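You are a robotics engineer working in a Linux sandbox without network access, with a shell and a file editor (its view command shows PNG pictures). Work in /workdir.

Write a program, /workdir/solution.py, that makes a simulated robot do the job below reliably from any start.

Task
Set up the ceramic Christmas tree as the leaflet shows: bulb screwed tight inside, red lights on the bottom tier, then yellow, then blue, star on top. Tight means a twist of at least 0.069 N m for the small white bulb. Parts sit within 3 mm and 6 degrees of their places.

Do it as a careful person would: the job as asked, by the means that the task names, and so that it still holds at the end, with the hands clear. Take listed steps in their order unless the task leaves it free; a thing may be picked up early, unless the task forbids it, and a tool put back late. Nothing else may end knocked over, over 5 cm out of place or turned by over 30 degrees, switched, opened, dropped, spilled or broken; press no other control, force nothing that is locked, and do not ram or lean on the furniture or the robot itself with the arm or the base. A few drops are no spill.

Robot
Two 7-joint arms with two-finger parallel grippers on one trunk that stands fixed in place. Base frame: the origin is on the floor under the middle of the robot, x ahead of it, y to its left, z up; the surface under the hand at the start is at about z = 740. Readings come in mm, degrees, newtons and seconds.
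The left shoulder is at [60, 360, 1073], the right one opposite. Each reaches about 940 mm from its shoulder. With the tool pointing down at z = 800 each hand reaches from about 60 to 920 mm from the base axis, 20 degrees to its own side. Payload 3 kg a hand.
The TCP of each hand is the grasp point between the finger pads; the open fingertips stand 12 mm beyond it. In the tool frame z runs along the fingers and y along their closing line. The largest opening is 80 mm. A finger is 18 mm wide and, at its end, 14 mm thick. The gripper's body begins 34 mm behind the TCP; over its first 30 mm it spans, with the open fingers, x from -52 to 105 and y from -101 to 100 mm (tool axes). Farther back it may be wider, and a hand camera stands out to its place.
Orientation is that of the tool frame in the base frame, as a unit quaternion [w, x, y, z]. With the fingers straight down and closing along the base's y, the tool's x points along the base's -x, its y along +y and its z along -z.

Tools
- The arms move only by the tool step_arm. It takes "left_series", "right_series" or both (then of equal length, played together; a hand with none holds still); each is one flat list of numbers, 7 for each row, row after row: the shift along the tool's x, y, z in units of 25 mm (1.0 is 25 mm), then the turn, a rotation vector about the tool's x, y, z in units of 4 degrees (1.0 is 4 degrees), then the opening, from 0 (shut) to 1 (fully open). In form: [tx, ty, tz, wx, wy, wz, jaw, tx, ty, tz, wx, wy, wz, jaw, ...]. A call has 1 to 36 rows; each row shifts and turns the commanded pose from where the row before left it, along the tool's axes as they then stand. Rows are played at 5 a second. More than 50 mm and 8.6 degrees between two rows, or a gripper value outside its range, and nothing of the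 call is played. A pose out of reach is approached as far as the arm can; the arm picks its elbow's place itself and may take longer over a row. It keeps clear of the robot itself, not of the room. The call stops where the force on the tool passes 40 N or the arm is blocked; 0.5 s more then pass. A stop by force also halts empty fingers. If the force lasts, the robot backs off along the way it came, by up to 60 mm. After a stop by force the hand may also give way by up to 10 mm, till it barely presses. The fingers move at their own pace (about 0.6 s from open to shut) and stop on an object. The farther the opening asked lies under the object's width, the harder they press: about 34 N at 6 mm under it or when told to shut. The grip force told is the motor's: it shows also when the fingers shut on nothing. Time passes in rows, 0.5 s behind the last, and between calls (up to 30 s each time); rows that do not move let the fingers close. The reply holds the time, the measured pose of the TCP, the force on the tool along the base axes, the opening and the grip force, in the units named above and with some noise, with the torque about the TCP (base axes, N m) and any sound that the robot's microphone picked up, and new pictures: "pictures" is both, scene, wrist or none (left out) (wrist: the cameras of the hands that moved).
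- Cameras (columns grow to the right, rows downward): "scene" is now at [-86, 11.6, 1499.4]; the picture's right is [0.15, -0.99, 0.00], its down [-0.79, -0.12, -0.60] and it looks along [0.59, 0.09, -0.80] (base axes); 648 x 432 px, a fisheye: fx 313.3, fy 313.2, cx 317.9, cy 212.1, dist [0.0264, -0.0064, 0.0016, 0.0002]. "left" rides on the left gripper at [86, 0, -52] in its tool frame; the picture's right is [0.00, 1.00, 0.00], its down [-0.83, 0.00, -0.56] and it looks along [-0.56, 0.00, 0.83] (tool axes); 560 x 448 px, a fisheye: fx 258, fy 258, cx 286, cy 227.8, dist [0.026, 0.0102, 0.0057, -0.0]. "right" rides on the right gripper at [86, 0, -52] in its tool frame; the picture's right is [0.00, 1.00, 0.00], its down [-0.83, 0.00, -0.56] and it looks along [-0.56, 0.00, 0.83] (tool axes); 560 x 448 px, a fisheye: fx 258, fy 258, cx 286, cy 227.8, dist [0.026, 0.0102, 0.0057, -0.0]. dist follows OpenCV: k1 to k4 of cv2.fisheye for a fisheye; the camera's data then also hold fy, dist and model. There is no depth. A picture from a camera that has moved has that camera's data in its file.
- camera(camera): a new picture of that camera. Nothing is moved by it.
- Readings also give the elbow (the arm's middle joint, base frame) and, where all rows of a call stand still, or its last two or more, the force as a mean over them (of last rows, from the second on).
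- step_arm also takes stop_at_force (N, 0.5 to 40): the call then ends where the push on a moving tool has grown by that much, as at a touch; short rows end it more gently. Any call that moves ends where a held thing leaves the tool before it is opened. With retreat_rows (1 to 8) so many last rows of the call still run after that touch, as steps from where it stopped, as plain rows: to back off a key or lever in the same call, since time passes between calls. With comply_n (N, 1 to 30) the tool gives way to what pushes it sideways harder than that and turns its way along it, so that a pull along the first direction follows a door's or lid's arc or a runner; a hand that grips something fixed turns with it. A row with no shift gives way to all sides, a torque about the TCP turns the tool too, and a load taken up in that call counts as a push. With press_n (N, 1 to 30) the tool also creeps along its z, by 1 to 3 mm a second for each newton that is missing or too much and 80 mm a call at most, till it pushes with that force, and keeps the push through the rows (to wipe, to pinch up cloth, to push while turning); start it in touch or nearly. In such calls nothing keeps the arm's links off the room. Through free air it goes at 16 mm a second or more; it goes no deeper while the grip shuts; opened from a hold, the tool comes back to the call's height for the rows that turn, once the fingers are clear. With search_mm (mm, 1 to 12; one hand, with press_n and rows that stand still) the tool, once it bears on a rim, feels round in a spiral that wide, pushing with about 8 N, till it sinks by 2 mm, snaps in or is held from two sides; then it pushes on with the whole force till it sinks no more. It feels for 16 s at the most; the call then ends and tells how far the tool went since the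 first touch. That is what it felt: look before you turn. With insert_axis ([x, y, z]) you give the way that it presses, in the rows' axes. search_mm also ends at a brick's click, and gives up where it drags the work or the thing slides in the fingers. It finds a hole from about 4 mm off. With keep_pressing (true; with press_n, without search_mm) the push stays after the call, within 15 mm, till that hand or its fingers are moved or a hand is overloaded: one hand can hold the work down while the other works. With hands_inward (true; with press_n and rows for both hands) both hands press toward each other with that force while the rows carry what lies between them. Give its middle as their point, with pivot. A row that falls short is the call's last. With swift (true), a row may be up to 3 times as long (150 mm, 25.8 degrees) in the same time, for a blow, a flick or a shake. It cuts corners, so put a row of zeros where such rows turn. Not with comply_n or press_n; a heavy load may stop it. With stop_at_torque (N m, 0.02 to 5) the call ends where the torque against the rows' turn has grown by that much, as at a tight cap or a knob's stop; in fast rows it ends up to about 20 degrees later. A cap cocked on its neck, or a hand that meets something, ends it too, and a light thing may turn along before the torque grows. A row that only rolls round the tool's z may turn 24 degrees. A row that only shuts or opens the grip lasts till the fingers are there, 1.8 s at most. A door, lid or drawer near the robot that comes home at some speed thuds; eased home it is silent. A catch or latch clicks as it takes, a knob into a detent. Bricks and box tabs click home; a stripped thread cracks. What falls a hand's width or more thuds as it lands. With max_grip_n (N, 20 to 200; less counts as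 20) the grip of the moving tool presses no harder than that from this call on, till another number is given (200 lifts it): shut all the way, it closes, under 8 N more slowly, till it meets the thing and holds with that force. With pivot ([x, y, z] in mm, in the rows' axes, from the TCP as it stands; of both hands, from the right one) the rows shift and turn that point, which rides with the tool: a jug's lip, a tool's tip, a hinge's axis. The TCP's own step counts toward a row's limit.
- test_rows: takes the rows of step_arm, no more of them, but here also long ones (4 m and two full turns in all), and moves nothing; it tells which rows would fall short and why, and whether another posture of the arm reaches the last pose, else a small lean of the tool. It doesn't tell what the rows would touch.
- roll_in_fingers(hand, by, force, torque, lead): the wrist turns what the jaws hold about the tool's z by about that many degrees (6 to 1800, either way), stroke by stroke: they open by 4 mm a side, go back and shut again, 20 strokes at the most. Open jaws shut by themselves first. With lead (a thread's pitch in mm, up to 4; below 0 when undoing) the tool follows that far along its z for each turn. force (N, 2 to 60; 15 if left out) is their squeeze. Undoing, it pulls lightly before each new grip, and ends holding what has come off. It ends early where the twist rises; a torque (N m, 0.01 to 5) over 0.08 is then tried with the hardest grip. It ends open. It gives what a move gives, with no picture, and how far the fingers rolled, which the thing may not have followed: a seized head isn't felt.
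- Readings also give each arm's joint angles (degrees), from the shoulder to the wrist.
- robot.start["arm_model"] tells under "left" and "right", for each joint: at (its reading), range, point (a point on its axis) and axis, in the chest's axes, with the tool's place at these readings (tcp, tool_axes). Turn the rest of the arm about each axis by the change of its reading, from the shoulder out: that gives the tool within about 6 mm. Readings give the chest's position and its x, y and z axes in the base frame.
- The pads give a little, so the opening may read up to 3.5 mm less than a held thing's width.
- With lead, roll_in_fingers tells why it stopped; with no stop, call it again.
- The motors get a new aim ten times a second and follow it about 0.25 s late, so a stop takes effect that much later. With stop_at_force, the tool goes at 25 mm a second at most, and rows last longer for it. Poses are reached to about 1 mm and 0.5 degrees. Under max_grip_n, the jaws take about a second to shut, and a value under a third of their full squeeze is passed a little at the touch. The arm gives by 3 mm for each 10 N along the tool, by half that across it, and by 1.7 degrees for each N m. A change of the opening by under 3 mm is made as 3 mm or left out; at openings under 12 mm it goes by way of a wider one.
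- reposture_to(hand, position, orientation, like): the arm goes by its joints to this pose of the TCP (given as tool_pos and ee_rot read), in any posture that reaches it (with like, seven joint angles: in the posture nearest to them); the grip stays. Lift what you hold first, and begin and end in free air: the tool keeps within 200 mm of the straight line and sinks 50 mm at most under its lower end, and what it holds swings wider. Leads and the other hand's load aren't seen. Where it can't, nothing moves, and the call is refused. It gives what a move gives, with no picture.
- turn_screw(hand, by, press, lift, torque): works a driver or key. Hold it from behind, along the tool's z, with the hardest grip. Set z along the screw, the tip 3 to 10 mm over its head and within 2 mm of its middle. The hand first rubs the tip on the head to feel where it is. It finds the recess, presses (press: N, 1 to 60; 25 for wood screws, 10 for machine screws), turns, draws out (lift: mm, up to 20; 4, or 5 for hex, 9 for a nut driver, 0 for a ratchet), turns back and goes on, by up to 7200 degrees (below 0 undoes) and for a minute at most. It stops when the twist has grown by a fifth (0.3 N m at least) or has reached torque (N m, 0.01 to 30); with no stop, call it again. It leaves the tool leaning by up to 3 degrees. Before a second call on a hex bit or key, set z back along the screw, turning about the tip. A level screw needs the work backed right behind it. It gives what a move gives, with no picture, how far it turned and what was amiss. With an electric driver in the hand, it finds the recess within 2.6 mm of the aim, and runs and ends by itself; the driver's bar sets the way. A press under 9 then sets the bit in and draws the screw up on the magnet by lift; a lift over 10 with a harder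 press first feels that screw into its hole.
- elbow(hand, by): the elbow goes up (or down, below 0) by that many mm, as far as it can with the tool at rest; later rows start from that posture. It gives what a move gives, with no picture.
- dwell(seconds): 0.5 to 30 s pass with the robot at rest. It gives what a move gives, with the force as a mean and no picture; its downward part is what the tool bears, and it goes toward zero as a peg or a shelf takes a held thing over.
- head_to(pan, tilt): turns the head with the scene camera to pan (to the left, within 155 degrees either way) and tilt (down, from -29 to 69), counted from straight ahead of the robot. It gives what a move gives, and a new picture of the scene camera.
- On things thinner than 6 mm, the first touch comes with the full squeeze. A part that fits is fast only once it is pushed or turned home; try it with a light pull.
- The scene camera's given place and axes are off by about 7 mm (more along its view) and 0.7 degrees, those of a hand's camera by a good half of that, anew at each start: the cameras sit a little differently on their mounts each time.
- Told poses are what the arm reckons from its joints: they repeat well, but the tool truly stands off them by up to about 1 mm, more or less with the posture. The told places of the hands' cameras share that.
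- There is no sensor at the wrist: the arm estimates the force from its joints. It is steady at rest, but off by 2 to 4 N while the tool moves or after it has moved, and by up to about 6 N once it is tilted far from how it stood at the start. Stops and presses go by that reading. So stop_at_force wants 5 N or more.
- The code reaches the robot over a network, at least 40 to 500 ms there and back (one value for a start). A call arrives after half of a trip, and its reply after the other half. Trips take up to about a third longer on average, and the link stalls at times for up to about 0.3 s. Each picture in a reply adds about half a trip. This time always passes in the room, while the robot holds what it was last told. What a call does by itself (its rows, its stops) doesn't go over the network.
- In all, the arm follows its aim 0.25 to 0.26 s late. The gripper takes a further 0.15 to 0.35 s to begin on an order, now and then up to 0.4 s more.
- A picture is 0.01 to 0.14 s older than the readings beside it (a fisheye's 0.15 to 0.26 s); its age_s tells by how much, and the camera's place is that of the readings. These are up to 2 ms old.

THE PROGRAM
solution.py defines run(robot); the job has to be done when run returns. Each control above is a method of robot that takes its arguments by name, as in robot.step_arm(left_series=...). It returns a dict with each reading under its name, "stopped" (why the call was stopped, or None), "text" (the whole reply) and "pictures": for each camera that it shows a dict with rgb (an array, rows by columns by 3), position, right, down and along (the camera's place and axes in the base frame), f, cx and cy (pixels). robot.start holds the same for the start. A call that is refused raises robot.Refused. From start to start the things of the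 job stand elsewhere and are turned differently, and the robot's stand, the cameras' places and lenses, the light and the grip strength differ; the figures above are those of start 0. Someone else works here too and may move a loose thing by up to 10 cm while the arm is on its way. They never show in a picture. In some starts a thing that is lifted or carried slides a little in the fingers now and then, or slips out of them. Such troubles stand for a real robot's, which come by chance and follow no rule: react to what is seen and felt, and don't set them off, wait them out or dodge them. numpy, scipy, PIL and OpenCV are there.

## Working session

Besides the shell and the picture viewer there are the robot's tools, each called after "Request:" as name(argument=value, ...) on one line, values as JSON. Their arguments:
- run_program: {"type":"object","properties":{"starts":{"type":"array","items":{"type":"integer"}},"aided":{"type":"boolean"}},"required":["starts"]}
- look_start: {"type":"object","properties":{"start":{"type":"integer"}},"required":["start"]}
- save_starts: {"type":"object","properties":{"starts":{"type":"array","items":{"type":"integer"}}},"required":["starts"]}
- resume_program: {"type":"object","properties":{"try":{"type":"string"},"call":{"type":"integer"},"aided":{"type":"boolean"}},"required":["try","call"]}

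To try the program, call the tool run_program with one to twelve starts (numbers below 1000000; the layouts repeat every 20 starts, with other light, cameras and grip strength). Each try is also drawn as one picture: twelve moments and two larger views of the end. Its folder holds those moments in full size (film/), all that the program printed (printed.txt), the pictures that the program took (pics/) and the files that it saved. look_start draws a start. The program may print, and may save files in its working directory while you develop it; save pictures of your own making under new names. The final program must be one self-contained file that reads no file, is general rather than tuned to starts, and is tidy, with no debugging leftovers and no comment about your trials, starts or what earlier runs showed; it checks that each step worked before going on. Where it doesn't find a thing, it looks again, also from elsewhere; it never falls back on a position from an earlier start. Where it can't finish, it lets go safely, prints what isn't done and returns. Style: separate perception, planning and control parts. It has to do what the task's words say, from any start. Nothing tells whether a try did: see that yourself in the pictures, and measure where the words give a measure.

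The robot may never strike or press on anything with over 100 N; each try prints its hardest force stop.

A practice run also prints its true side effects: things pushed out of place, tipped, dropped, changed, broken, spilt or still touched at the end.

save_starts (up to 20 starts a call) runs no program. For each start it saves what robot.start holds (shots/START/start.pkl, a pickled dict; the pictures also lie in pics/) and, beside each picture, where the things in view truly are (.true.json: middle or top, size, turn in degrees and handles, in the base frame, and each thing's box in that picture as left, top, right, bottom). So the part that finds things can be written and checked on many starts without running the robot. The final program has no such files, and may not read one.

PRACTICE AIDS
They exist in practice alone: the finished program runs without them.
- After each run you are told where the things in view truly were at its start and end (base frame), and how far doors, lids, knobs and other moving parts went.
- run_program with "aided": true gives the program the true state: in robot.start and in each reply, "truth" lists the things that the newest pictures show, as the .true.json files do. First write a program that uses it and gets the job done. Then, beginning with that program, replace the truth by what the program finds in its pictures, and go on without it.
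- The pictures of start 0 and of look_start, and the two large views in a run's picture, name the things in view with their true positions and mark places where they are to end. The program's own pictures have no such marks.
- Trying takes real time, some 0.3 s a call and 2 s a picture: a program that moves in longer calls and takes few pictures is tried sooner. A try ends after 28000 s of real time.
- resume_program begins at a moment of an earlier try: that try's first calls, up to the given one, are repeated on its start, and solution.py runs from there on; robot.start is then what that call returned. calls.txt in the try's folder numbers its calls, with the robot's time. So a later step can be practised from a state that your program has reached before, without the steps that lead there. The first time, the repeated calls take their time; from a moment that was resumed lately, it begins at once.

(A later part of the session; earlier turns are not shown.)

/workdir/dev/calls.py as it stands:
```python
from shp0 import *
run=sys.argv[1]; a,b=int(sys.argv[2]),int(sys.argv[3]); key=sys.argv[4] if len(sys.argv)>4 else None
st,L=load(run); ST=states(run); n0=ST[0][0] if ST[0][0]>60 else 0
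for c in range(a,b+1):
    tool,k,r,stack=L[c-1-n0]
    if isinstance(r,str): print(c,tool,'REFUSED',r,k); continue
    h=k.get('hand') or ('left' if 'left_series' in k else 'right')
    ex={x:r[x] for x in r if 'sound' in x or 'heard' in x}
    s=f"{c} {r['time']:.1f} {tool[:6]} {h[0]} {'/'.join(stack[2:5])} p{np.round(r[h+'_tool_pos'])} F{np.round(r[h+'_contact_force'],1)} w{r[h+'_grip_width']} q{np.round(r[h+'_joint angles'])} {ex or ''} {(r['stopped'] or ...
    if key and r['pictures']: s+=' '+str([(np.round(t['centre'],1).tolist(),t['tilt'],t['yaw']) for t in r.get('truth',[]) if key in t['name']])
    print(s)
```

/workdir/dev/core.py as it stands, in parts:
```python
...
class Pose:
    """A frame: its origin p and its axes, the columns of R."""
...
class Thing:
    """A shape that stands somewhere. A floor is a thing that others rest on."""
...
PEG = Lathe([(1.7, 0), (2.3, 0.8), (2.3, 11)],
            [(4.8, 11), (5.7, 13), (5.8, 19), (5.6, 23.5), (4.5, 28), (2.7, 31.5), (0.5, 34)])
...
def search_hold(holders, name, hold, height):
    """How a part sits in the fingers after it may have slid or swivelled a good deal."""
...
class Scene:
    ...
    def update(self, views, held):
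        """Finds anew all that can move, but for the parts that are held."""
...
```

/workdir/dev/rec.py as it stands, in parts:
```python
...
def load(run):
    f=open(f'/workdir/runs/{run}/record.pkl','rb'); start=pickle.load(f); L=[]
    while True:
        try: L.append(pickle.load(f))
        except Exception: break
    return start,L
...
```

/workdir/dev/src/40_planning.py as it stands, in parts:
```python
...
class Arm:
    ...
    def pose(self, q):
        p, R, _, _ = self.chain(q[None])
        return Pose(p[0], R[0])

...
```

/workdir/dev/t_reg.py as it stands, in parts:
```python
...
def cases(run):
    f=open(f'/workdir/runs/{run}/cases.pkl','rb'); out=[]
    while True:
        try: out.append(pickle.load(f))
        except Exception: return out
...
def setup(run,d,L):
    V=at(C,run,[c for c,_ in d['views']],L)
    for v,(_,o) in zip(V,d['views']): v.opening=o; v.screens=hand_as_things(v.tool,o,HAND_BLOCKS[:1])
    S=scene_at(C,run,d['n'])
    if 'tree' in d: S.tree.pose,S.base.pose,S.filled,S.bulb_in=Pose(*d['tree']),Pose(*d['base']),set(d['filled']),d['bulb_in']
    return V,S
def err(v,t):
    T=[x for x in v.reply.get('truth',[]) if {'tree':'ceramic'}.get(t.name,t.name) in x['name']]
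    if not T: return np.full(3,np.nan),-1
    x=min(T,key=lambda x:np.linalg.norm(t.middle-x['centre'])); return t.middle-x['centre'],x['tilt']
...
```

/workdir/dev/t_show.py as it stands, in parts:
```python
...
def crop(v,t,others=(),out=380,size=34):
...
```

Request:
run_program(starts=[78,41], aided=true)

```text
start 78: the program ran to its end; ended at 1141 s after 575 calls; force stops 0; side effects: none; picture: runs/031_start78/film.png
truly, at the start (base frame, mm): tree base middle [578.0, 52.0, 770.0], turned 170.0 degrees; ceramic tree middle [565.0, 290.0, 842.0], turned -104.0 degrees; red peg light middle [628.0, -74.0, 766.0], turned 101.0 degrees; red peg light middle [682.0, -118.0, 766.0], turned -93.0 degrees; red peg light middle [705.0, -251.0, 766.0], turned -140.0 degrees; red peg light middle [791.0, -207.0, 746.0], turned -106.0 degrees; red peg light middle [468.0, -301.0, 766.0], turned -74.0 degrees; yellow peg light middle [471.0, 88.0, 766.0], turned -98.0 degrees; yellow peg light middle [601.0, -99.0, 766.0], turned 25.0 degrees; yellow peg light middle [611.0, -195.0, 766.0], turned 136.0 degrees; yellow peg light middle [725.0, -293.0, 757.0], turned -170.0 degrees; blue peg light middle [702.0, 85.0, 766.0], turned 45.0 degrees; blue peg light middle [546.0, -206.0, 766.0], turned 117.0 degrees; blue peg light middle [475.0, -193.0, 766.0], turned 96.0 degrees; orange star middle [640.0, -300.0, 780.0], turned -90.0 degrees; small white bulb middle [561.0, 448.0, 759.0], turned -98.0 degrees
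truly, at the end (base frame, mm): tree base middle [577.0, 52.0, 770.0], turned 170.0 degrees; ceramic tree middle [574.0, 53.0, 876.0], turned -103.0 degrees; red peg light middle [495.0, 72.0, 805.0], turned 119.0 degrees; red peg light middle [569.0, 136.0, 805.0], turned 12.0 degrees; red peg light middle [533.0, -18.0, 805.0], turned -134.0 degrees; red peg light middle [630.0, -10.0, 805.0], turned -102.0 degrees; yellow peg light middle [544.0, 104.0, 847.0], turned -128.0 degrees; yellow peg light middle [525.0, 21.0, 847.0], turned -167.0 degrees; yellow peg light middle [627.0, 85.0, 847.0], turned -12.0 degrees; yellow peg light middle [607.0, 2.0, 847.0], turned -166.0 degrees; blue peg light middle [537.0, 62.0, 887.0], turned -58.0 degrees; blue peg light middle [603.0, 82.0, 887.0], turned -16.0 degrees; blue peg light middle [588.0, 15.0, 887.0], turned -173.0 degrees; orange star middle [576.0, 53.0, 987.0], turned -103.0 degrees
real 2263 s, cpu 78 s

start 41: the program ran to its end; ended at 1089 s after 582 calls; force stops 0; side effects: none; picture: runs/031_start41/film.png
truly, at the start (base frame, mm): tree base middle [591.0, 110.0, 770.0], turned 80.0 degrees; ceramic tree middle [519.0, 379.0, 842.0], turned -101.0 degrees; red peg light middle [730.0, 104.0, 757.0], turned 73.0 degrees; red peg light middle [613.0, -93.0, 766.0], turned 94.0 degrees; red peg light middle [656.0, -239.0, 766.0], turned -95.0 degrees; red peg light middle [462.0, 4.0, 755.0], turned -100.0 degrees; red peg light middle [430.0, -135.0, 757.0], turned -23.0 degrees; yellow peg light middle [690.0, 65.0, 766.0], turned -23.0 degrees; yellow peg light middle [613.0, -121.0, 766.0], turned -39.0 degrees; yellow peg light middle [668.0, -89.0, 766.0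], turned -38.0 degrees; yellow peg light middle [505.0, -248.0, 757.0], turned -120.0 degrees; blue peg light middle [692.0, -10.0, 766.0], turned -8.0 degrees; blue peg light middle [709.0, 186.0, 766.0], turned 170.0 degrees; blue peg light middle [455.0, 166.0, 757.0], turned 128.0 degrees; orange star middle [640.0, -180.0, 780.0], turned -90.0 degrees; small white bulb middle [591.0, 516.0, 759.0], turned 87.0 degrees
truly, at the end (base frame, mm): tree base middle [590.0, 110.0, 770.0], turned 79.0 degrees; ceramic tree middle [589.0, 109.0, 876.0], turned -65.0 degrees; red peg light middle [516.0, 74.0, 805.0], turned 97.0 degrees; red peg light middle [534.0, 170.0, 805.0], turned 50.0 degrees; red peg light middle [673.0, 94.0, 805.0], turned -54.0 degrees; red peg light middle [631.0, 182.0, 805.0], turned 83.0 degrees; red peg light middle [601.0, 27.0, 805.0], turned 178.0 degrees; yellow peg light middle [647.0, 89.0, 847.0], turned -85.0 degrees; yellow peg light middle [570.0, 53.0, 847.0], turned 107.0 degrees; yellow peg light middle [534.0, 130.0, 847.0], turned 138.0 degrees; yellow peg light middle [611.0, 166.0, 847.0], turned 115.0 degrees; blue peg light middle [623.0, 87.0, 887.0], turned 65.0 degrees; blue peg light middle [555.0, 93.0, 887.0], turned -45.0 degrees; blue peg light middle [594.0, 149.0, 887.0], turned 96.0 degrees; orange star middle [591.0, 110.0, 987.0], turned -65.0 degrees
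real 2230 s, cpu 86 s
```

```bash
cd /workdir/runs; for r in 031*; do echo $r; grep -E "TAKE|!!|CARRY|SURVEY|STATION|ASIDE|stopped" $r/log.txt | cut -c1-100; done
```

```text
031_start41
  28    50 SURVEY
  52    84 TAKE bulb left g0 (592,515,761) t89 s-0.4
  85   248    stopped: the twist at the wrist rose to the torque asked for
  89   255 TAKE yellow right g68 (612,-121,767) t0 s-3.3
 102   280  ASIDE
 109   290 TAKE red left g3 (729,103,757) t0 s-0.2
 122   314  ASIDE
 132   329 TAKE yellow left g3 (690,65,766) t0 s-0.2
 143   348  ASIDE
 153   363 CARRY tree left (521,379,750) (591,110,783) turn-40
 173   405 TAKE red left g7 (613,-94,766) t0 s-1.0
 198   447 TAKE red right g0 (655,-240,766) t0 s-0.3
 223   484 TAKE red right g0 (385,-60,757) t0 s-0.3
 249   530 TAKE red right g0 (429,-135,757) t0 s-0.7
 273   578 TAKE red right g15 (462,4,754) t90 s-0.7
 284   599  ASIDE
 291   608 CARRY tree left (590,109,783) (590,109,783) turn75
 311   646 TAKE red left g4 (367,-30,746) t90 s-0.2
 334   686 TAKE yellow right g0 (667,-89,765) t0 s-1.6
 361   734 TAKE yellow left g0 (504,-248,757) t0 s-0.8
 388   782 TAKE yellow left g0 (340,45,757) t0 s-0.2
 413   818 TAKE yellow left g0 (415,-211,758) t0 s-1.0
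 438   858 TAKE blue right g0 (691,-10,766) t0 s-1.3
 470   906 TAKE blue left g0 (454,166,757) t0 s-1.5
 495   947 TAKE blue left g68 (708,186,766) t0 s-0.6
 506   964  ASIDE
 513   976 TAKE blue left g0 (550,374,766) t0 s-0.2
 533  1010 TAKE star left g0 (640,-182,777) t0 s-0.5
 558  1050 SURVEY
031_start78
  20    40 SURVEY
  44    78 TAKE bulb left g30 (559,448,760) t89 s-3.2
  55   123  ASIDE
  64   141 TAKE bulb left g0 (335,158,751) t90 s-1.1
 100   270    stopped: the twist at the wrist rose to the torque asked for
 104   280 TAKE red right g68 (628,-75,763) t0 s-3.4
 117   307  ASIDE
 124   319 TAKE red right g3 (705,-252,765) t0 s-0.1
 134   340  ASIDE
 145   359 TAKE yellow right g68 (601,-100,765) t0 s-0.2
 157   382  ASIDE
 164   393 CARRY tree left (566,290,750) (578,52,783) turn0
 183   438 TAKE red right g1 (683,-119,764) t0 s-0.2
 208   486 TAKE red left g0 (340,-93,757) t0 s-0.2
 235   536 TAKE red left g0 (415,-153,758) t0 s-0.6
 263   579 TAKE red right g0 (468,-302,767) t0 s-0.2
 286   620 TAKE red right g48 (790,-208,746) t90 s-0.8
 297   643  ASIDE
 308   666 TAKE red left g4 (352,-139,747) t90 s-0.3
 335   713 TAKE yellow left g1 (612,-196,764) t0 s-2.6
 358   754 TAKE yellow right g0 (724,-293,757) t0 s-0.3
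 381   796 TAKE yellow right g0 (471,88,766) t0 s-1.6
 408   841 TAKE yellow left g1 (415,-228,758) t0 s-0.3
 436   894 TAKE blue left g0 (545,-206,766) t0 s-0.8
 460   933 TAKE blue left g0 (475,-194,766) t0 s-1.0
 484   978 TAKE blue left g68 (702,86,766) t0 s-3.1
 494  1000  ASIDE
 502  1014 TAKE blue right g0 (547,344,767) t0 s-0.9
 526  1058 TAKE star right g0 (640,-301,780) t0 s-0.3
 551  1102 SURVEY
```

```bash
cd /workdir/runs; for r in 027*; do ls -l --time-style=full-iso $r/solution.py $r/log.txt | awk '{printf "%s ", substr($7,1,8)}'; echo $r; done; nproc; uptime; ps aux --sort=-%cpu | head -5 | cut -c1-150; df -h /workdir | tail -1
```

```text
16:03:47 16:01:35 027_start24
16:03:46 16:01:36 027_start25
16:04:14 16:02:25 027_start27
16:06:25 16:01:27 027_start28
16:04:21 16:02:32 027_start29
16:33:04 16:02:31 027_start35
16:03:46 16:01:35 027_start39
2
 20:07:17 up 10:16,  0 users,  load average: 0.00, 0.00, 0.06
USER       PID %CPU %MEM    VSZ   RSS TTY      STAT START   TIME COMMAND
root         1  0.2  0.3  67236 14148 ?        S<Ll 09:50   1:47 /process_api --firecracker-init --addr 0.0.0.0:2024 --max-ws-buffer-size 32768 --bloc
root      5490  0.2  0.0      0     0 ?        I    14:55   0:42 [kdamond.0]
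root       442  0.0  0.0   5552  1108 ?        Sl   09:50   0:05 line_io_tools/binary_backend --uid 1000 --gid 1000 --startup-timeout 60 --env {"AWS_C
/dev/vda        252G  4.6G   77G   6% /
```

View /workdir/runs/031_start78/film.png

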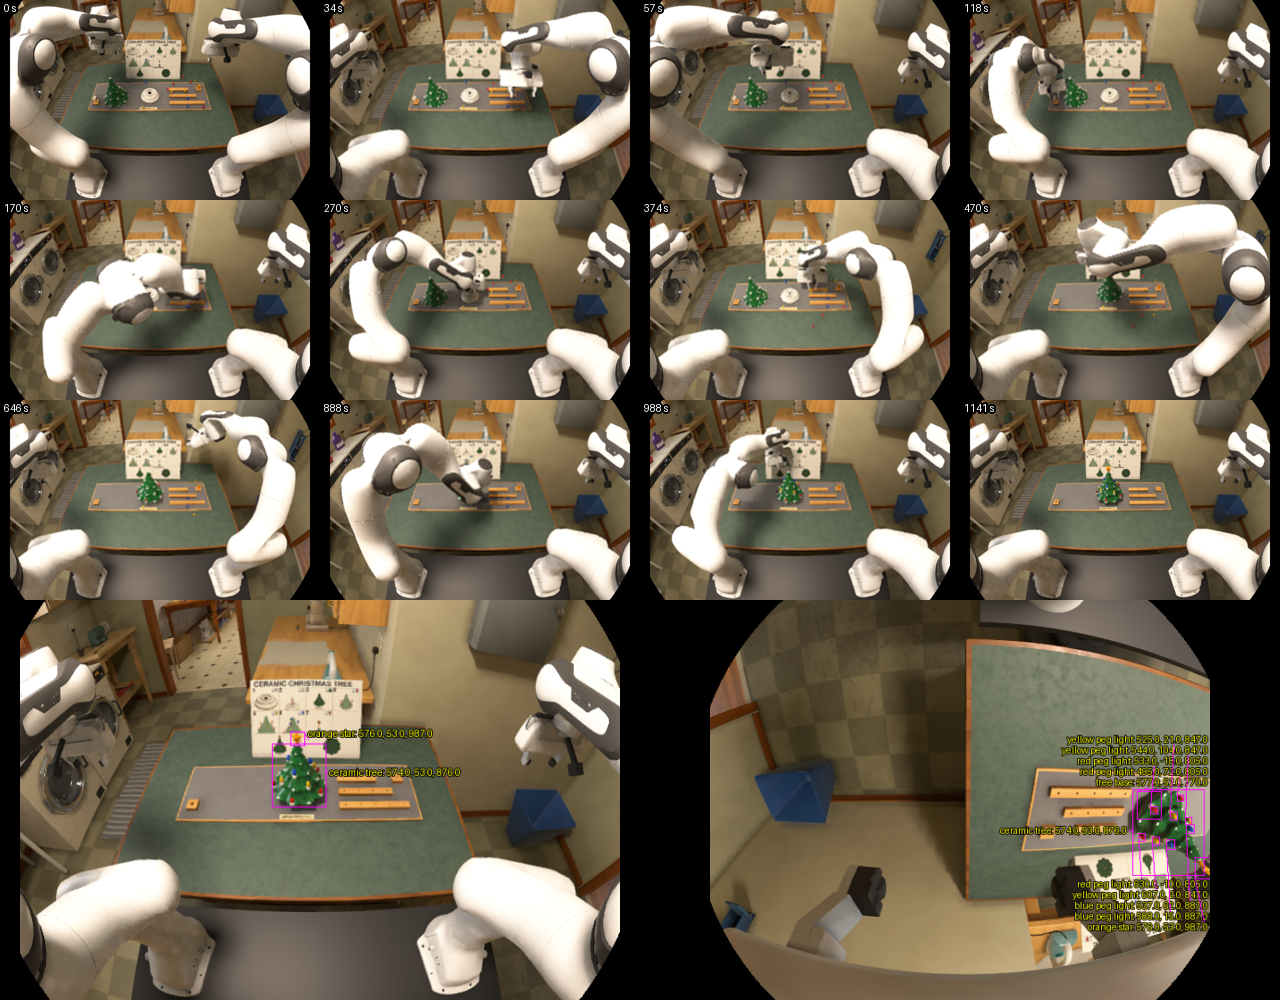

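Request:
run_program(starts=[70,49,52,56,43,45], aided=true)

```text
start 70: the program ran to its end; ended at 1619 s after 758 calls; force stops 0; side effects: none; picture: runs/032_start70/film.png
truly, at the start (base frame, mm): tree base middle [692.0, 49.0, 770.0], turned 32.0 degrees; ceramic tree middle [679.0, 266.0, 842.0], turned 66.0 degrees; red peg light middle [515.0, -55.0, 766.0], turned -175.0 degrees; red peg light middle [586.0, -328.0, 766.0], turned -66.0 degrees; red peg light middle [727.0, -253.0, 766.0], turned 93.0 degrees; red peg light middle [577.0, -12.0, 766.0], turned -105.0 degrees; red peg light middle [505.0, -199.0, 757.0], turned 177.0 degrees; yellow peg light middle [704.0, -184.0, 766.0], turned -14.0 degrees; yellow peg light middle [595.0, -117.0, 755.0], turned 79.0 degrees; yellow peg light middle [510.0, -350.0, 757.0], turned 159.0 degrees; yellow peg light middle [520.0, -166.0, 766.0], turned -47.0 degrees; blue peg light middle [503.0, 100.0, 757.0], turned -34.0 degrees; blue peg light middle [572.0, 111.0, 766.0], turned 96.0 degrees; blue peg light middle [731.0, -101.0, 766.0], turned -62.0 degrees; orange star middle [690.0, -280.0, 780.0], turned -90.0 degrees; small white bulb middle [463.0, 299.0, 750.0], turned -28.0 degrees
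truly, at the end (base frame, mm): tree base middle [691.0, 49.0, 770.0], turned 32.0 degrees; ceramic tree middle [691.0, 47.0, 876.0], turned 26.0 degrees; red peg light middle [726.0, -26.0, 805.0], turned -110.0 degrees; red peg light middle [617.0, 88.0, 805.0], turned -122.0 degrees; red peg light middle [630.0, -9.0, 805.0], turned -109.0 degrees; red peg light middle [705.0, 131.0, 805.0], turned 68.0 degrees; yellow peg light middle [670.0, -8.0, 847.0], turned -124.0 degrees; yellow peg light middle [748.0, 30.0, 854.0], turned 131.0 degrees; yellow peg light middle [634.0, 69.0, 847.0], turned -129.0 degrees; blue peg light middle [651.0, 52.0, 887.0], turned 124.0 degrees; blue peg light middle [708.0, 13.0, 887.0], turned -36.0 degrees; orange star middle [690.0, 49.0, 987.0], turned -154.0 degrees
Looking again: no hand can take a yellow part.
Looking again: no hand can take a yellow part.
Looking again: the yellow part doesn't go in.
real 2624 s, cpu 127 s

start 49: the program ran to its end; ended at 1344 s after 706 calls; force stops 0; side effects: none; picture: runs/032_start49/film.png
truly, at the start (base frame, mm): tree base middle [724.0, 129.0, 770.0], turned 0.0 degrees; ceramic tree middle [666.0, 365.0, 842.0], turned -22.0 degrees; red peg light middle [599.0, -67.0, 766.0], turned -21.0 degrees; red peg light middle [586.0, 191.0, 766.0], turned -160.0 degrees; red peg light middle [454.0, 199.0, 746.0], turned 92.0 degrees; red peg light middle [607.0, -212.0, 766.0], turned 119.0 degrees; red peg light middle [497.0, -273.0, 757.0], turned 13.0 degrees; yellow peg light middle [735.0, 9.0, 766.0], turned 162.0 degrees; yellow peg light middle [734.0, -71.0, 766.0], turned 28.0 degrees; yellow peg light middle [530.0, -11.0, 766.0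], turned -60.0 degrees; yellow peg light middle [513.0, -49.0, 766.0], turned 41.0 degrees; blue peg light middle [718.0, -242.0, 766.0], turned 54.0 degrees; blue peg light middle [527.0, 74.0, 766.0], turned 123.0 degrees; blue peg light middle [583.0, 232.0, 766.0], turned -10.0 degrees; orange star middle [683.0, -194.0, 780.0], turned -91.0 degrees; small white bulb middle [474.0, 391.0, 750.0], turned -63.0 degrees
truly, at the end (base frame, mm): tree base middle [724.0, 129.0, 770.0], turned 0.0 degrees; ceramic tree middle [726.0, 129.0, 876.0], turned 148.0 degrees; red peg light middle [672.0, 192.0, 805.0], turned -68.0 degrees; red peg light middle [731.0, 45.0, 805.0], turned 3.0 degrees; red peg light middle [648.0, 97.0, 805.0], turned 165.0 degrees; red peg light middle [806.0, 107.0, 805.0], turned 176.0 degrees; yellow peg light middle [712.0, 186.0, 847.0], turned -93.0 degrees; yellow peg light middle [739.0, 70.0, 847.0], turned 44.0 degrees; yellow peg light middle [667.0, 114.0, 847.0], turned 175.0 degrees; blue peg light middle [744.0, 93.0, 887.0], turned 69.0 degrees; blue peg light middle [685.0, 129.0, 887.0], turned -134.0 degrees; blue peg light middle [746.0, 161.0, 887.0], turned -26.0 degrees; orange star middle [725.0, 127.0, 987.0], turned -32.0 degrees
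real 2466 s, cpu 78 s

start 52: the program ran to its end; ended at 1202 s after 675 calls; force stops 0; side effects: none; picture: runs/032_start52/film.png
truly, at the start (base frame, mm): tree base middle [707.0, 257.0, 770.0], turned 26.0 degrees; ceramic tree middle [698.0, 480.0, 842.0], turned 102.0 degrees; red peg light middle [683.0, 83.0, 766.0], turned 128.0 degrees; red peg light middle [547.0, 230.0, 766.0], turned -85.0 degrees; red peg light middle [592.0, -270.0, 766.0], turned -16.0 degrees; red peg light middle [729.0, -259.0, 766.0], turned 104.0 degrees; red peg light middle [496.0, -259.0, 757.0], turned -7.0 degrees; yellow peg light middle [756.0, 43.0, 755.0], turned 124.0 degrees; yellow peg light middle [602.0, 196.0, 766.0], turned -33.0 degrees; yellow peg light middle [576.0, 142.0, 766.0], turned 48.0 degrees; yellow peg light middle [740.0, 80.0, 766.0], turned -113.0 degrees; blue peg light middle [721.0, -101.0, 766.0], turned 148.0 degrees; blue peg light middle [537.0, 140.0, 766.0], turned 106.0 degrees; blue peg light middle [743.0, 4.0, 766.0], turned 102.0 degrees; orange star middle [690.0, -230.0, 780.0], turned -90.0 degrees; small white bulb middle [546.0, 385.0, 759.0], turned -170.0 degrees
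truly, at the end (base frame, mm): tree base middle [707.0, 257.0, 770.0], turned 26.0 degrees; ceramic tree middle [706.0, 258.0, 876.0], turned -138.0 degrees; red peg light middle [631.0, 223.0, 805.0], turned 123.0 degrees; red peg light middle [788.0, 238.0, 805.0], turned -19.0 degrees; red peg light middle [715.0, 174.0, 805.0], turned 116.0 degrees; red peg light middle [652.0, 318.0, 805.0], turned -55.0 degrees; yellow peg light middle [648.0, 260.0, 847.0], turned -109.0 degrees; yellow peg light middle [704.0, 197.0, 847.0], turned -7.0 degrees; yellow peg light middle [767.0, 253.0, 847.0], turned 103.0 degrees; blue peg light middle [695.0, 219.0, 887.0], turned -139.0 degrees; blue peg light middle [746.0, 265.0, 887.0], turned 177.0 degrees; blue peg light middle [681.0, 287.0, 887.0], turned 121.0 degrees; orange star middle [707.0, 256.0, 987.0], turned -139.0 degrees
real 2229 s, cpu 78 s

start 56: the program ran to its end; ended at 1110 s after 604 calls; force stops 0; side effects: none; picture: runs/032_start56/film.png
truly, at the start (base frame, mm): tree base middle [717.0, 179.0, 770.0], turned -69.0 degrees; ceramic tree middle [600.0, 390.0, 842.0], turned -110.0 degrees; red peg light middle [606.0, -16.0, 766.0], turned -160.0 degrees; red peg light middle [722.0, 38.0, 766.0], turned -17.0 degrees; red peg light middle [652.0, -136.0, 768.0], turned 53.0 degrees; red peg light middle [511.0, 64.0, 757.0], turned -153.0 degrees; red peg light middle [475.0, -98.0, 757.0], turned -13.0 degrees; yellow peg light middle [610.0, 57.0, 766.0], turned -51.0 degrees; yellow peg light middle [665.0, -192.0, 766.0], turned 67.0 degrees; yellow peg light middle [634.0, -193.0, 766.0], turned -68.0 degrees; yellow peg light middle [663.0, -25.0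, 766.0], turned -148.0 degrees; blue peg light middle [541.0, 111.0, 766.0], turned -22.0 degrees; blue peg light middle [733.0, -233.0, 766.0], turned 99.0 degrees; blue peg light middle [643.0, -248.0, 757.0], turned 45.0 degrees; orange star middle [701.0, -178.0, 780.0], turned -89.0 degrees; small white bulb middle [677.0, 556.0, 759.0], turned 175.0 degrees
truly, at the end (base frame, mm): tree base middle [716.0, 179.0, 770.0], turned -69.0 degrees; ceramic tree middle [717.0, 178.0, 876.0], turned 11.0 degrees; red peg light middle [732.0, 97.0, 805.0], turned 119.0 degrees; red peg light middle [799.0, 169.0, 805.0], turned 113.0 degrees; red peg light middle [656.0, 236.0, 805.0], turned -4.0 degrees; red peg light middle [644.0, 139.0, 805.0], turned -22.0 degrees; red peg light middle [752.0, 254.0, 805.0], turned -47.0 degrees; yellow peg light middle [766.0, 146.0, 847.0], turned 109.0 degrees; yellow peg light middle [750.0, 229.0, 847.0], turned -87.0 degrees; yellow peg light middle [683.0, 129.0, 847.0], turned -28.0 degrees; yellow peg light middle [667.0, 213.0, 847.0], turned 178.0 degrees; blue peg light middle [679.0, 192.0, 887.0], turned 154.0 degrees; blue peg light middle [724.0, 140.0, 887.0], turned 94.0 degrees; orange star middle [716.0, 179.0, 987.0], turned 11.0 degrees
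Looking again: the red is not where it was.
real 1833 s, cpu 91 s

start 43: the program ran to its end; ended at 1074 s after 575 calls; force stops 0; side effects: none; picture: runs/032_start43/film.png
truly, at the start (base frame, mm): tree base middle [641.0, 107.0, 770.0], turned -114.0 degrees; ceramic tree middle [501.0, 330.0, 842.0], turned 97.0 degrees; red peg light middle [725.0, -184.0, 746.0], turned -104.0 degrees; red peg light middle [688.0, -38.0, 766.0], turned 83.0 degrees; red peg light middle [681.0, -253.0, 766.0], turned 82.0 degrees; red peg light middle [538.0, -19.0, 766.0], turned -106.0 degrees; red peg light middle [470.0, -228.0, 766.0], turned -74.0 degrees; yellow peg light middle [477.0, 141.0, 766.0], turned 55.0 degrees; yellow peg light middle [592.0, -142.0, 766.0], turned -40.0 degrees; yellow peg light middle [473.0, -14.0, 766.0], turned -53.0 degrees; yellow peg light middle [673.0, -298.0, 766.0], turned 6.0 degrees; blue peg light middle [543.0, -279.0, 766.0], turned 173.0 degrees; blue peg light middle [626.0, -9.0, 766.0], turned -110.0 degrees; blue peg light middle [576.0, -287.0, 766.0], turned -108.0 degrees; orange star middle [625.0, -272.0, 780.0], turned -91.0 degrees; small white bulb middle [648.0, 273.0, 759.0], turned -33.0 degrees
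truly, at the end (base frame, mm): tree base middle [641.0, 107.0, 770.0], turned -113.0 degrees; ceramic tree middle [642.0, 109.0, 876.0], turned 176.0 degrees; red peg light middle [647.0, 190.0, 805.0], turned -170.0 degrees; red peg light middle [686.0, 37.0, 805.0], turned 46.0 degrees; red peg light middle [588.0, 44.0, 805.0], turned -96.0 degrees; red peg light middle [564.0, 138.0, 805.0], turned -92.0 degrees; yellow peg light middle [597.0, 68.0, 847.0], turned 172.0 degrees; yellow peg light middle [602.0, 152.0, 847.0], turned 91.0 degrees; yellow peg light middle [682.0, 62.0, 847.0], turned 19.0 degrees; blue peg light middle [645.0, 148.0, 887.0], turned 79.0 degrees; blue peg light middle [606.0, 89.0, 887.0], turned 157.0 degrees; blue peg light middle [675.0, 85.0, 887.0], turned -23.0 degrees; orange star middle [642.0, 107.0, 987.0], turned -4.0 degrees
real 1806 s, cpu 71 s

start 45: the program ran to its end; ended at 1031 s after 522 calls; force stops 0; side effects: none; picture: runs/032_start45/film.png
truly, at the start (base frame, mm): tree base middle [546.0, 119.0, 770.0], turned -131.0 degrees; ceramic tree middle [693.0, 352.0, 842.0], turned -169.0 degrees; red peg light middle [662.0, -163.0, 766.0], turned 147.0 degrees; red peg light middle [652.0, -131.0, 766.0], turned -5.0 degrees; red peg light middle [752.0, 59.0, 766.0], turned 60.0 degrees; red peg light middle [717.0, -33.0, 766.0], turned 100.0 degrees; red peg light middle [492.0, -252.0, 757.0], turned 135.0 degrees; yellow peg light middle [736.0, 222.0, 766.0], turned 179.0 degrees; yellow peg light middle [650.0, -70.0, 766.0], turned 165.0 degrees; yellow peg light middle [711.0, -373.0, 746.0], turned -55.0 degrees; yellow peg light middle [663.0, -288.0, 766.0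], turned -171.0 degrees; blue peg light middle [662.0, 181.0, 766.0], turned 113.0 degrees; blue peg light middle [774.0, -79.0, 757.0], turned -156.0 degrees; blue peg light middle [725.0, -257.0, 766.0], turned -84.0 degrees; orange star middle [690.0, -230.0, 780.0], turned -90.0 degrees; small white bulb middle [634.0, 491.0, 759.0], turned 8.0 degrees
truly, at the end (base frame, mm): tree base middle [546.0, 119.0, 770.0], turned -131.0 degrees; ceramic tree middle [547.0, 120.0, 876.0], turned 150.0 degrees; red peg light middle [588.0, 191.0, 805.0], turned 132.0 degrees; red peg light middle [470.0, 85.0, 805.0], turned 25.0 degrees; red peg light middle [555.0, 36.0, 805.0], turned 149.0 degrees; red peg light middle [627.0, 101.0, 805.0], turned -95.0 degrees; red peg light middle [490.0, 180.0, 805.0], turned -76.0 degrees; yellow peg light middle [604.0, 134.0, 847.0], turned 88.0 degrees; yellow peg light middle [530.0, 177.0, 847.0], turned -75.0 degrees; yellow peg light middle [561.0, 61.0, 847.0], turned 1.0 degrees; yellow peg light middle [488.0, 103.0, 847.0], turned 84.0 degrees; blue peg light middle [566.0, 153.0, 887.0], turned 112.0 degrees; blue peg light middle [506.0, 119.0, 887.0], turned 134.0 degrees; blue peg light middle [566.0, 84.0, 887.0], turned -83.0 degrees; orange star middle [546.0, 118.0, 987.0], turned -30.0 degrees
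Looking again: the tree is not where it was.
real 1667 s, cpu 91 s
```

```bash
awk 'NR%8==2' /workdir/dev/mem.txt; cd /workdir/runs; for r in 032*; do echo $r; grep -E "!!|CARRY|SURVEY|STATION|stopped" $r/log.txt | cut -c1-100; done
```

```text
20:08:38 352 3632 0.00 14 13 5 4 3 3 1
20:16:38 930 3054 0.31 179 141 140 122 120 113 19
20:24:38 932 3051 0.43 180 145 142 125 123 120 19
20:32:38 937 3047 0.34 180 143 142 127 126 124 19
20:40:38 707 3277 0.08 180 142 139 18 16 16 16
20:48:38 601 3383 0.09 180 145 16 16 15 14 5
032_start43
  20    40 SURVEY
  84   173  STATION
 123   307    stopped: the twist at the wrist rose to the torque asked for
 127   316 CARRY tree left (497,329,750) (641,107,783) turn-40
 223   486 CARRY tree left (640,107,783) (640,107,783) turn30
 289   598 CARRY tree left (641,106,783) (641,106,783) turn90
 551  1036 SURVEY
032_start45
  27    53 SURVEY
 103   297    stopped: the twist at the wrist rose to the torque asked for
 107   305 CARRY tree left (692,350,750) (547,119,783) turn-0
 116   328 !! the tree is not where it was q0.50
 118   333 SURVEY
 142   372 CARRY tree left (602,356,750) (546,118,783) turn-40
 498   994 SURVEY
032_start49
  20    37 SURVEY
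  76   231    stopped: the twist at the wrist rose to the torque asked for
  80   241 CARRY tree left (665,366,750) (724,129,784) turn-40
 145   367  STATION
 172   416  STATION
 255   552 CARRY tree left (724,128,784) (724,128,784) turn105
 314   655  STATION
 357   730  STATION
 382   775  STATION
 406   817  STATION
 430   861  STATION
 485   958 CARRY tree left (725,131,784) (725,131,784) turn60
 572  1113  STATION
 597  1161 CARRY tree left (726,129,784) (726,129,784) turn45
 656  1255  STATION
 682  1306 SURVEY
032_start52
  21    38 SURVEY
  96   243    stopped: the twist at the wrist rose to the torque asked for
 100   252 CARRY tree left (695,481,750) (707,258,783) turn-0
 143   324  STATION
 256   512 CARRY tree left (707,257,783) (707,257,783) turn45
 365   690 !! reposture_to was refused: it found no way there; nothing moved q0.95
 400   747  STATION
 508   914 CARRY tree left (708,255,783) (708,255,783) turn75
 544   974  STATION
 569  1019  STATION
 594  1064  STATION
 619  1109  STATION
 650  1165 SURVEY
032_start56
  28    55 SURVEY
  84   232    stopped: the twist at the wrist rose to the torque asked for
  88   241 CARRY tree left (601,388,750) (716,180,783) turn-0
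 140   330 !! the red is not where it was q0.34
 142   336 SURVEY
 263   550 CARRY tree left (715,179,783) (715,179,783) turn75
 300   615  STATION
 413   794  STATION
 440   839 CARRY tree left (716,179,783) (716,179,783) turn45
 580  1073 SURVEY
032_start70
  20    46 SURVEY
  77   249    stopped: the twist at the wrist rose to the torque asked for
  81   259 CARRY tree left (675,267,750) (692,49,783) turn-40
 196   486 CARRY tree left (690,48,783) (690,48,783) turn45
 315   706  STATION
 341   758 !! no hand can take a yellow part q0.84
 344   767 SURVEY
 368   813 !! no hand can take a yellow part q0.58
 368   813 SURVEY
 392   870 CARRY tree left (690,48,783) (690,48,783) turn45
 425   944  STATION
 453  1002  STATION
 480  1058  STATION
 505  1112  STATION
 530  1165  STATION
 546  1198 !! the yellow part doesn't go in q0.35
 548  1204 SURVEY
 632  1374 CARRY tree left (690,49,783) (690,49,783) turn-90
 698  1502 SURVEY
```

```bash
cd /workdir/runs; awk '$1>=280 && $1<=632' 032_start70/log.txt | cut -c1-110
```

```text
 285   653    refind tree d(-0.2,1.7,0.0) t0.0 q0.77 err(-2.3,1.7,1.0) tt0
 285   653    follow (-0.1,-0.3,0.2) q0.60
 287   657    feel short (0.2,-0.3,-0.4) dF(0.8,0.4,0.9)
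 288   658    follow (0.2,-0.1,0.3) q0.63
 292   665    accepted 6 q0.89
 292   665 TAKE yellow left g0 (518,-167,767) t0 s-1.0
 296   672    confirm yellow d(2.7,1.2,0.0) t0.4 q0.71 err(0.7,0.2,0.6) tt0
 297   674    refind yellow d(0.1,0.1,-0.1) t0.1 q0.74 err(0.9,0.4,0.6) tt0
 299   677    feel short (1.0,0.3,0.0) dF(-0.6,0.1,-0.6)
 300   678    refine yellow d(0.8,0.2,-0.4) t0.1 q0.72 err(1.7,0.6,0.1) tt0
 301   680    grasp w11.0 off(-0.0,-0.0,0.4) a0.2
 303   683  INSERT
 310   697    refind tree d(0.6,-0.4,0.0) t0.0 q0.89 err(-1.7,0.3,1.0) tt0
 310   697    follow (0.6,0.1,0.2) q0.66
 312   701    feel short (0.5,-0.6,-0.2) dF(1.3,-3.3,1.8)
 313   702    follow (-1.8,0.0,-2.7) q0.57
 315   706  STATION
 330   738    hold change (-0.8,-0.2,0.6,-0.3,-2.0,-0.0) q0.88
 334   747    refind tree d(-0.1,0.5,0.0) t0.0 q0.89 err(-0.8,0.8,1.0) tt0
 334   747    follow (0.4,0.2,0.1) q0.72
 336   750    feel short (0.2,-0.5,-0.4) dF(0.8,-1.7,-1.2)
 337   752    follow (-1.1,0.0,-1.7) q0.61
 341   758    accepted 5 q0.84
 341   758 !! no hand can take a yellow part q0.84
 344   767 SURVEY
 368   813    tray (638.4,78.8,749.5) tree (689.8,48.5,782.6) base (689.7,48.5,748.6) loose 5 filled 8
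 368   813 !! no hand can take a yellow part q0.58
 368   813 SURVEY
 392   870    tray (638.4,78.8,749.5) tree (690.1,48.4,782.7) base (690.0,48.4,748.7) loose 5 filled 8
 392   870 CARRY tree left (690,48,783) (690,48,783) turn45
 396   890    refind tree d(0.5,1.3,0.8) t0.0 q0.90 err(-1.4,1.7,1.0) tt0
 397   892    refind tree d(-0.1,0.2,0.0) t0.0 q0.84 err(-1.5,1.9,1.0) tt0
 399   896    feel short (-0.7,-0.4,-0.8) dF(1.3,1.2,0.0)
 400   898    grasp w34.7 off(0.1,-0.0,-0.5) a0.2
 403   902    tree in hand (2.3,1.9,2.2,0.8,-2.1,-0.4) q0.82
 405   905    feel short (0.2,-1.1,7.5) dF(0.8,0.1,3.3)
 408   911    refind tree d(-1.0,2.7,-2.7) t0.0 q0.90 err(-3.2,-0.0,1.0) tt0
 408   911 TAKE yellow left g5 (600,-119,753) t91 s-4.6
 412   919    confirm yellow d(-0.2,-2.9,-0.0) t90.8 q0.85 err(5.5,-1.1,-1.6) tt90
 413   921    refind yellow d(-1.6,2.9,1.6) t89.7 q0.87 err(3.4,0.1,0.3) tt90
 415   925    feel short (-0.1,0.6,0.6) dF(-0.5,1.3,0.4)
 416   926    refine yellow d(-0.0,0.2,-0.2) t89.0 q0.56 err(3.4,0.1,0.3) tt90
 417   928    grasp w10.6 off(-0.2,0.0,0.7) a0.8
 419   931  INSERT
 425   944    refind tree d(0.8,-0.6,0.0) t0.0 q0.78 err(-2.5,-0.7,1.0) tt0
 425   944    follow (1.7,0.4,2.6) q0.55
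 425   944  STATION
 442   978    hold change (-5.1,-0.4,-2.1,-0.2,3.9,0.0) q0.52
 449   995    refind tree d(0.2,-0.3,0.0) t0.0 q0.78 err(-2.3,-1.0,1.0) tt0
 449   995    follow (-0.0,0.9,-0.4) q0.56
 451  1000    feel short (0.5,-0.6,3.2) dF(-0.8,-0.3,0.9)
 453  1002  STATION
 469  1035    hold change (-0.5,-0.5,-0.7,-0.2,0.5,0.0) q0.51
 476  1051    refind tree d(-0.4,0.2,0.0) t0.0 q0.76 err(-2.6,-0.8,1.0) tt0
 476  1051    follow (0.0,0.5,-0.2) q0.58
 478  1055    feel short (0.6,-0.4,2.9) dF(-1.4,0.8,1.4)
 480  1058  STATION
 496  1091    hold change (0.2,-0.4,-0.4,-0.2,-1.5,-0.0) q0.51
 501  1104    refind tree d(0.4,-0.2,0.0) t0.0 q0.77 err(-2.3,-1.0,1.0) tt0
 501  1104    follow (0.1,0.4,0.0) q0.62
 503  1109    feel short (0.1,-0.5,3.1) dF(1.9,-0.4,0.3)
 505  1112  STATION
 521  1144    hold change (-0.0,-1.0,0.1,-0.1,0.3,0.0) q0.52
 526  1158    refind tree d(0.2,-0.3,0.0) t0.0 q0.77 err(-2.1,-1.3,1.0) tt0
 526  1158    follow (0.4,0.7,0.5) q0.74
 528  1162    feel short (0.2,-0.3,5.3) dF(-2.0,-1.1,0.7)
 530  1165  STATION
 546  1198    hold change (1.6,-0.3,-1.5,0.0,-3.7,-0.1) q0.46
 546  1198 !! the yellow part doesn't go in q0.35
 548  1204 SURVEY
 571  1244    tray (638.4,78.8,749.5) tree (690.0,48.9,783.2) base (689.8,48.9,749.2) loose 4 filled 8
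 571  1244  INSERT
 575  1258    refind tree d(0.8,1.0,0.3) t0.0 q0.86 err(-2.3,-0.2,1.0) tt0
 575  1258    follow (0.3,-0.1,0.3) q0.68
 577  1263    feel short (0.2,-0.9,2.6) dF(-0.8,0.6,1.7)
 578  1264    follow (-0.1,0.2,-0.5) q0.77
 582  1270    accepted 8 q0.89
 582  1270 TAKE blue right g0 (570,111,767) t0 s-0.9
 589  1289    confirm blue d(0.3,-0.6,-0.0) t0.2 q1.00 err(-1.3,-0.5,0.6) tt0
 590  1291    refind blue d(0.3,0.2,-0.3) t0.0 q1.06 err(-1.0,-0.3,0.4) tt0
 592  1295    feel short (0.0,-0.7,-0.7) dF(1.1,1.2,0.7)
 593  1296    refine blue d(0.9,-0.7,-0.7) t0.1 q0.88 err(-0.1,-1.0,-0.2) tt0
 594  1298    grasp w11.0 off(-0.8,0.0,0.5) a0.0
 596  1300  INSERT
 601  1313    refind tree d(0.2,-1.9,0.0) t0.0 q0.77 err(-2.0,-2.1,1.0) tt0
 601  1313    follow (-0.2,-0.2,-0.1) q0.99
 603  1317    feel short (0.4,0.0,-0.1) dF(-0.2,1.0,0.2)
 604  1318    follow (-0.2,0.1,-0.2) q0.76
 608  1325    accepted 11 q0.84
 608  1325 TAKE blue right g0 (501,100,758) t0 s-1.2
 613  1336    confirm blue d(2.2,0.8,-0.0) t0.3 q1.00 err(-0.1,0.8,0.8) tt0
 614  1338    refind blue d(0.0,0.1,-0.8) t0.0 q1.07 err(-0.0,0.8,-0.1) tt0
 616  1342    feel short (0.1,0.5,0.2) dF(0.8,-1.4,0.3)
 617  1343    refine blue d(0.0,0.1,-0.5) t0.0 q0.99 err(-0.0,0.9,-0.0) tt0
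 618  1345    grasp w11.0 off(-0.2,-0.0,0.4) a0.2
 620  1347  INSERT
 625  1362    refind tree d(-0.8,0.6,0.0) t0.0 q0.74 err(-2.8,-1.5,1.0) tt0
 625  1362    follow (-0.1,0.1,0.8) q0.91
 627  1366    feel short (-0.4,1.0,0.2) dF(-0.6,-0.8,0.1)
 628  1367    follow (0.2,-0.2,0.2) q0.89
 632  1374    accepted 10 q0.86
 632  1374 CARRY tree left (690,49,783) (690,49,783) turn-90
```

```bash
cd /workdir/dev; export OMP_NUM_THREADS=1 OPENBLAS_NUM_THREADS=1; python t_show.py 32_70:413 32_70:416 32_70:425:follow_hold 32_70:449:follow_hold 32_70:526:follow_hold 32_70:575:follow_hold 32_70:578 32_70:582; python calls.py 032_start70 575 582 yellow | cut -c1-400 | grep -o "^[0-9]* \|\[(\[.*" | paste -sd' ' | cut -c1-1500; cat > s10.py <<'E'
from t_show import *
run='032_start70'; L=load(run)[1]
for n in (442,546):
    d=[d for d in cases(run) if d['kind']=='search_hold' and d['n']==n][-1]
    V,S=setup(run,d,L); H={}
    for own,o in zip(V[::2],V[1::2]): o.screens+=own.screens; H.update({own:own.tool,o:own.tool})
    hold=C.search_hold(H,'yellow',Pose(*d['prior']),d['height'])
    I=[]
    for v in V:
        t=Thing('yellow',PEG,H[v]@hold); I.append(crop(v,t,out=380,size=24)); print(err(v,t),t.pose.tilt)
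    cv2.imwrite('b%d.png'%n,np.hstack(I)[...,::-1])
cv2.imwrite('a.png',np.vstack([cv2.imread(f) for f in('a.png','b442.png','b546.png')]))
E
python s10.py
```

```text
32_70 413 refind yellow q0.87 e[3.4 0.1 0.3] t90/90 
32_70 416 refine yellow q0.56 e[3.4 0.1 0.3] t89/90 
32_70 425 follow_hold yellow q0.55 e[-0.9 -1.1 -1.3] t1/179 slid3.1
32_70 449 follow_hold yellow q0.56 e[-0.6 -2.  -3.5] t0/175 
32_70 526 follow_hold yellow q0.74 e[-1.  -1.7 -1.5] t0/175 
32_70 575 follow_hold yellow q0.68 e[-0.  -0.6 -1.2] t1/178 
32_70 578 follow_hold yellow q0.77 e[ 0.1 -0.4 -0.8] t1/178  hole
32_70 582 accept yellow q0.89 e[ 0.1  0.4 -6.5] t0/176 
575  [([748.0, 29.0, 847.0], 0, -34.0), ([704.0, 140.0, 893.0], 178, -124.0), ([672.0, -8.0, 847.0], 0, -39.0), ([635.0, 68.0, 847.0], 0, -81.0)] 576  577  578  [([748.0, 29.0, 847.0], 0, -34.0), ([711.0, 106.0, 854.0], 178, -125.0), ([672.0, -8.0, 847.0], 0, -39.0), ([635.0, 68.0, 847.0], 0, -81.0)] 579  580  581  [([748.0, 29.0, 847.0], 0, -34.0), ([711.0, 106.0, 854.0], 176, -125.0), ([672.0, -8.0, 847.0], 0, -39.0), ([635.0, 68.0, 847.0], 0, -81.0)] 582  [([748.0, 29.0, 847.0], 0, -34.0), ([711.0, 106.0, 854.0], 176, -125.0), ([672.0, -8.0, 847.0], 0, -39.0), ([635.0, 68.0, 847.0], 0, -81.0)]
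(array([ 3.56417821, -3.22175161, -2.00824006]), 97) 79.6436839550104
(array([ 3.56417821, -3.22175161, -2.00824006]), 97) 79.6436839550104
(array([-3.56121671, -2.55457421, -2.87388543]), 97) 79.39776603333965
(array([-3.56121671, -2.55457421, -2.87388543]), 97) 79.39776603333965
(array([ 1.35286864, -0.60127239, -0.07745316]), 97) 82.94660423920634
(array([ 1.35286864, -0.60127239, -0.07745316]), 97) 82.94660423920634
(array([-1.50822596, -0.62870813, -0.18045571]), 97) 82.20032379294837
(array([-1.50822596, -0.62870813, -0.18045571]), 97) 82.20032379294837
```

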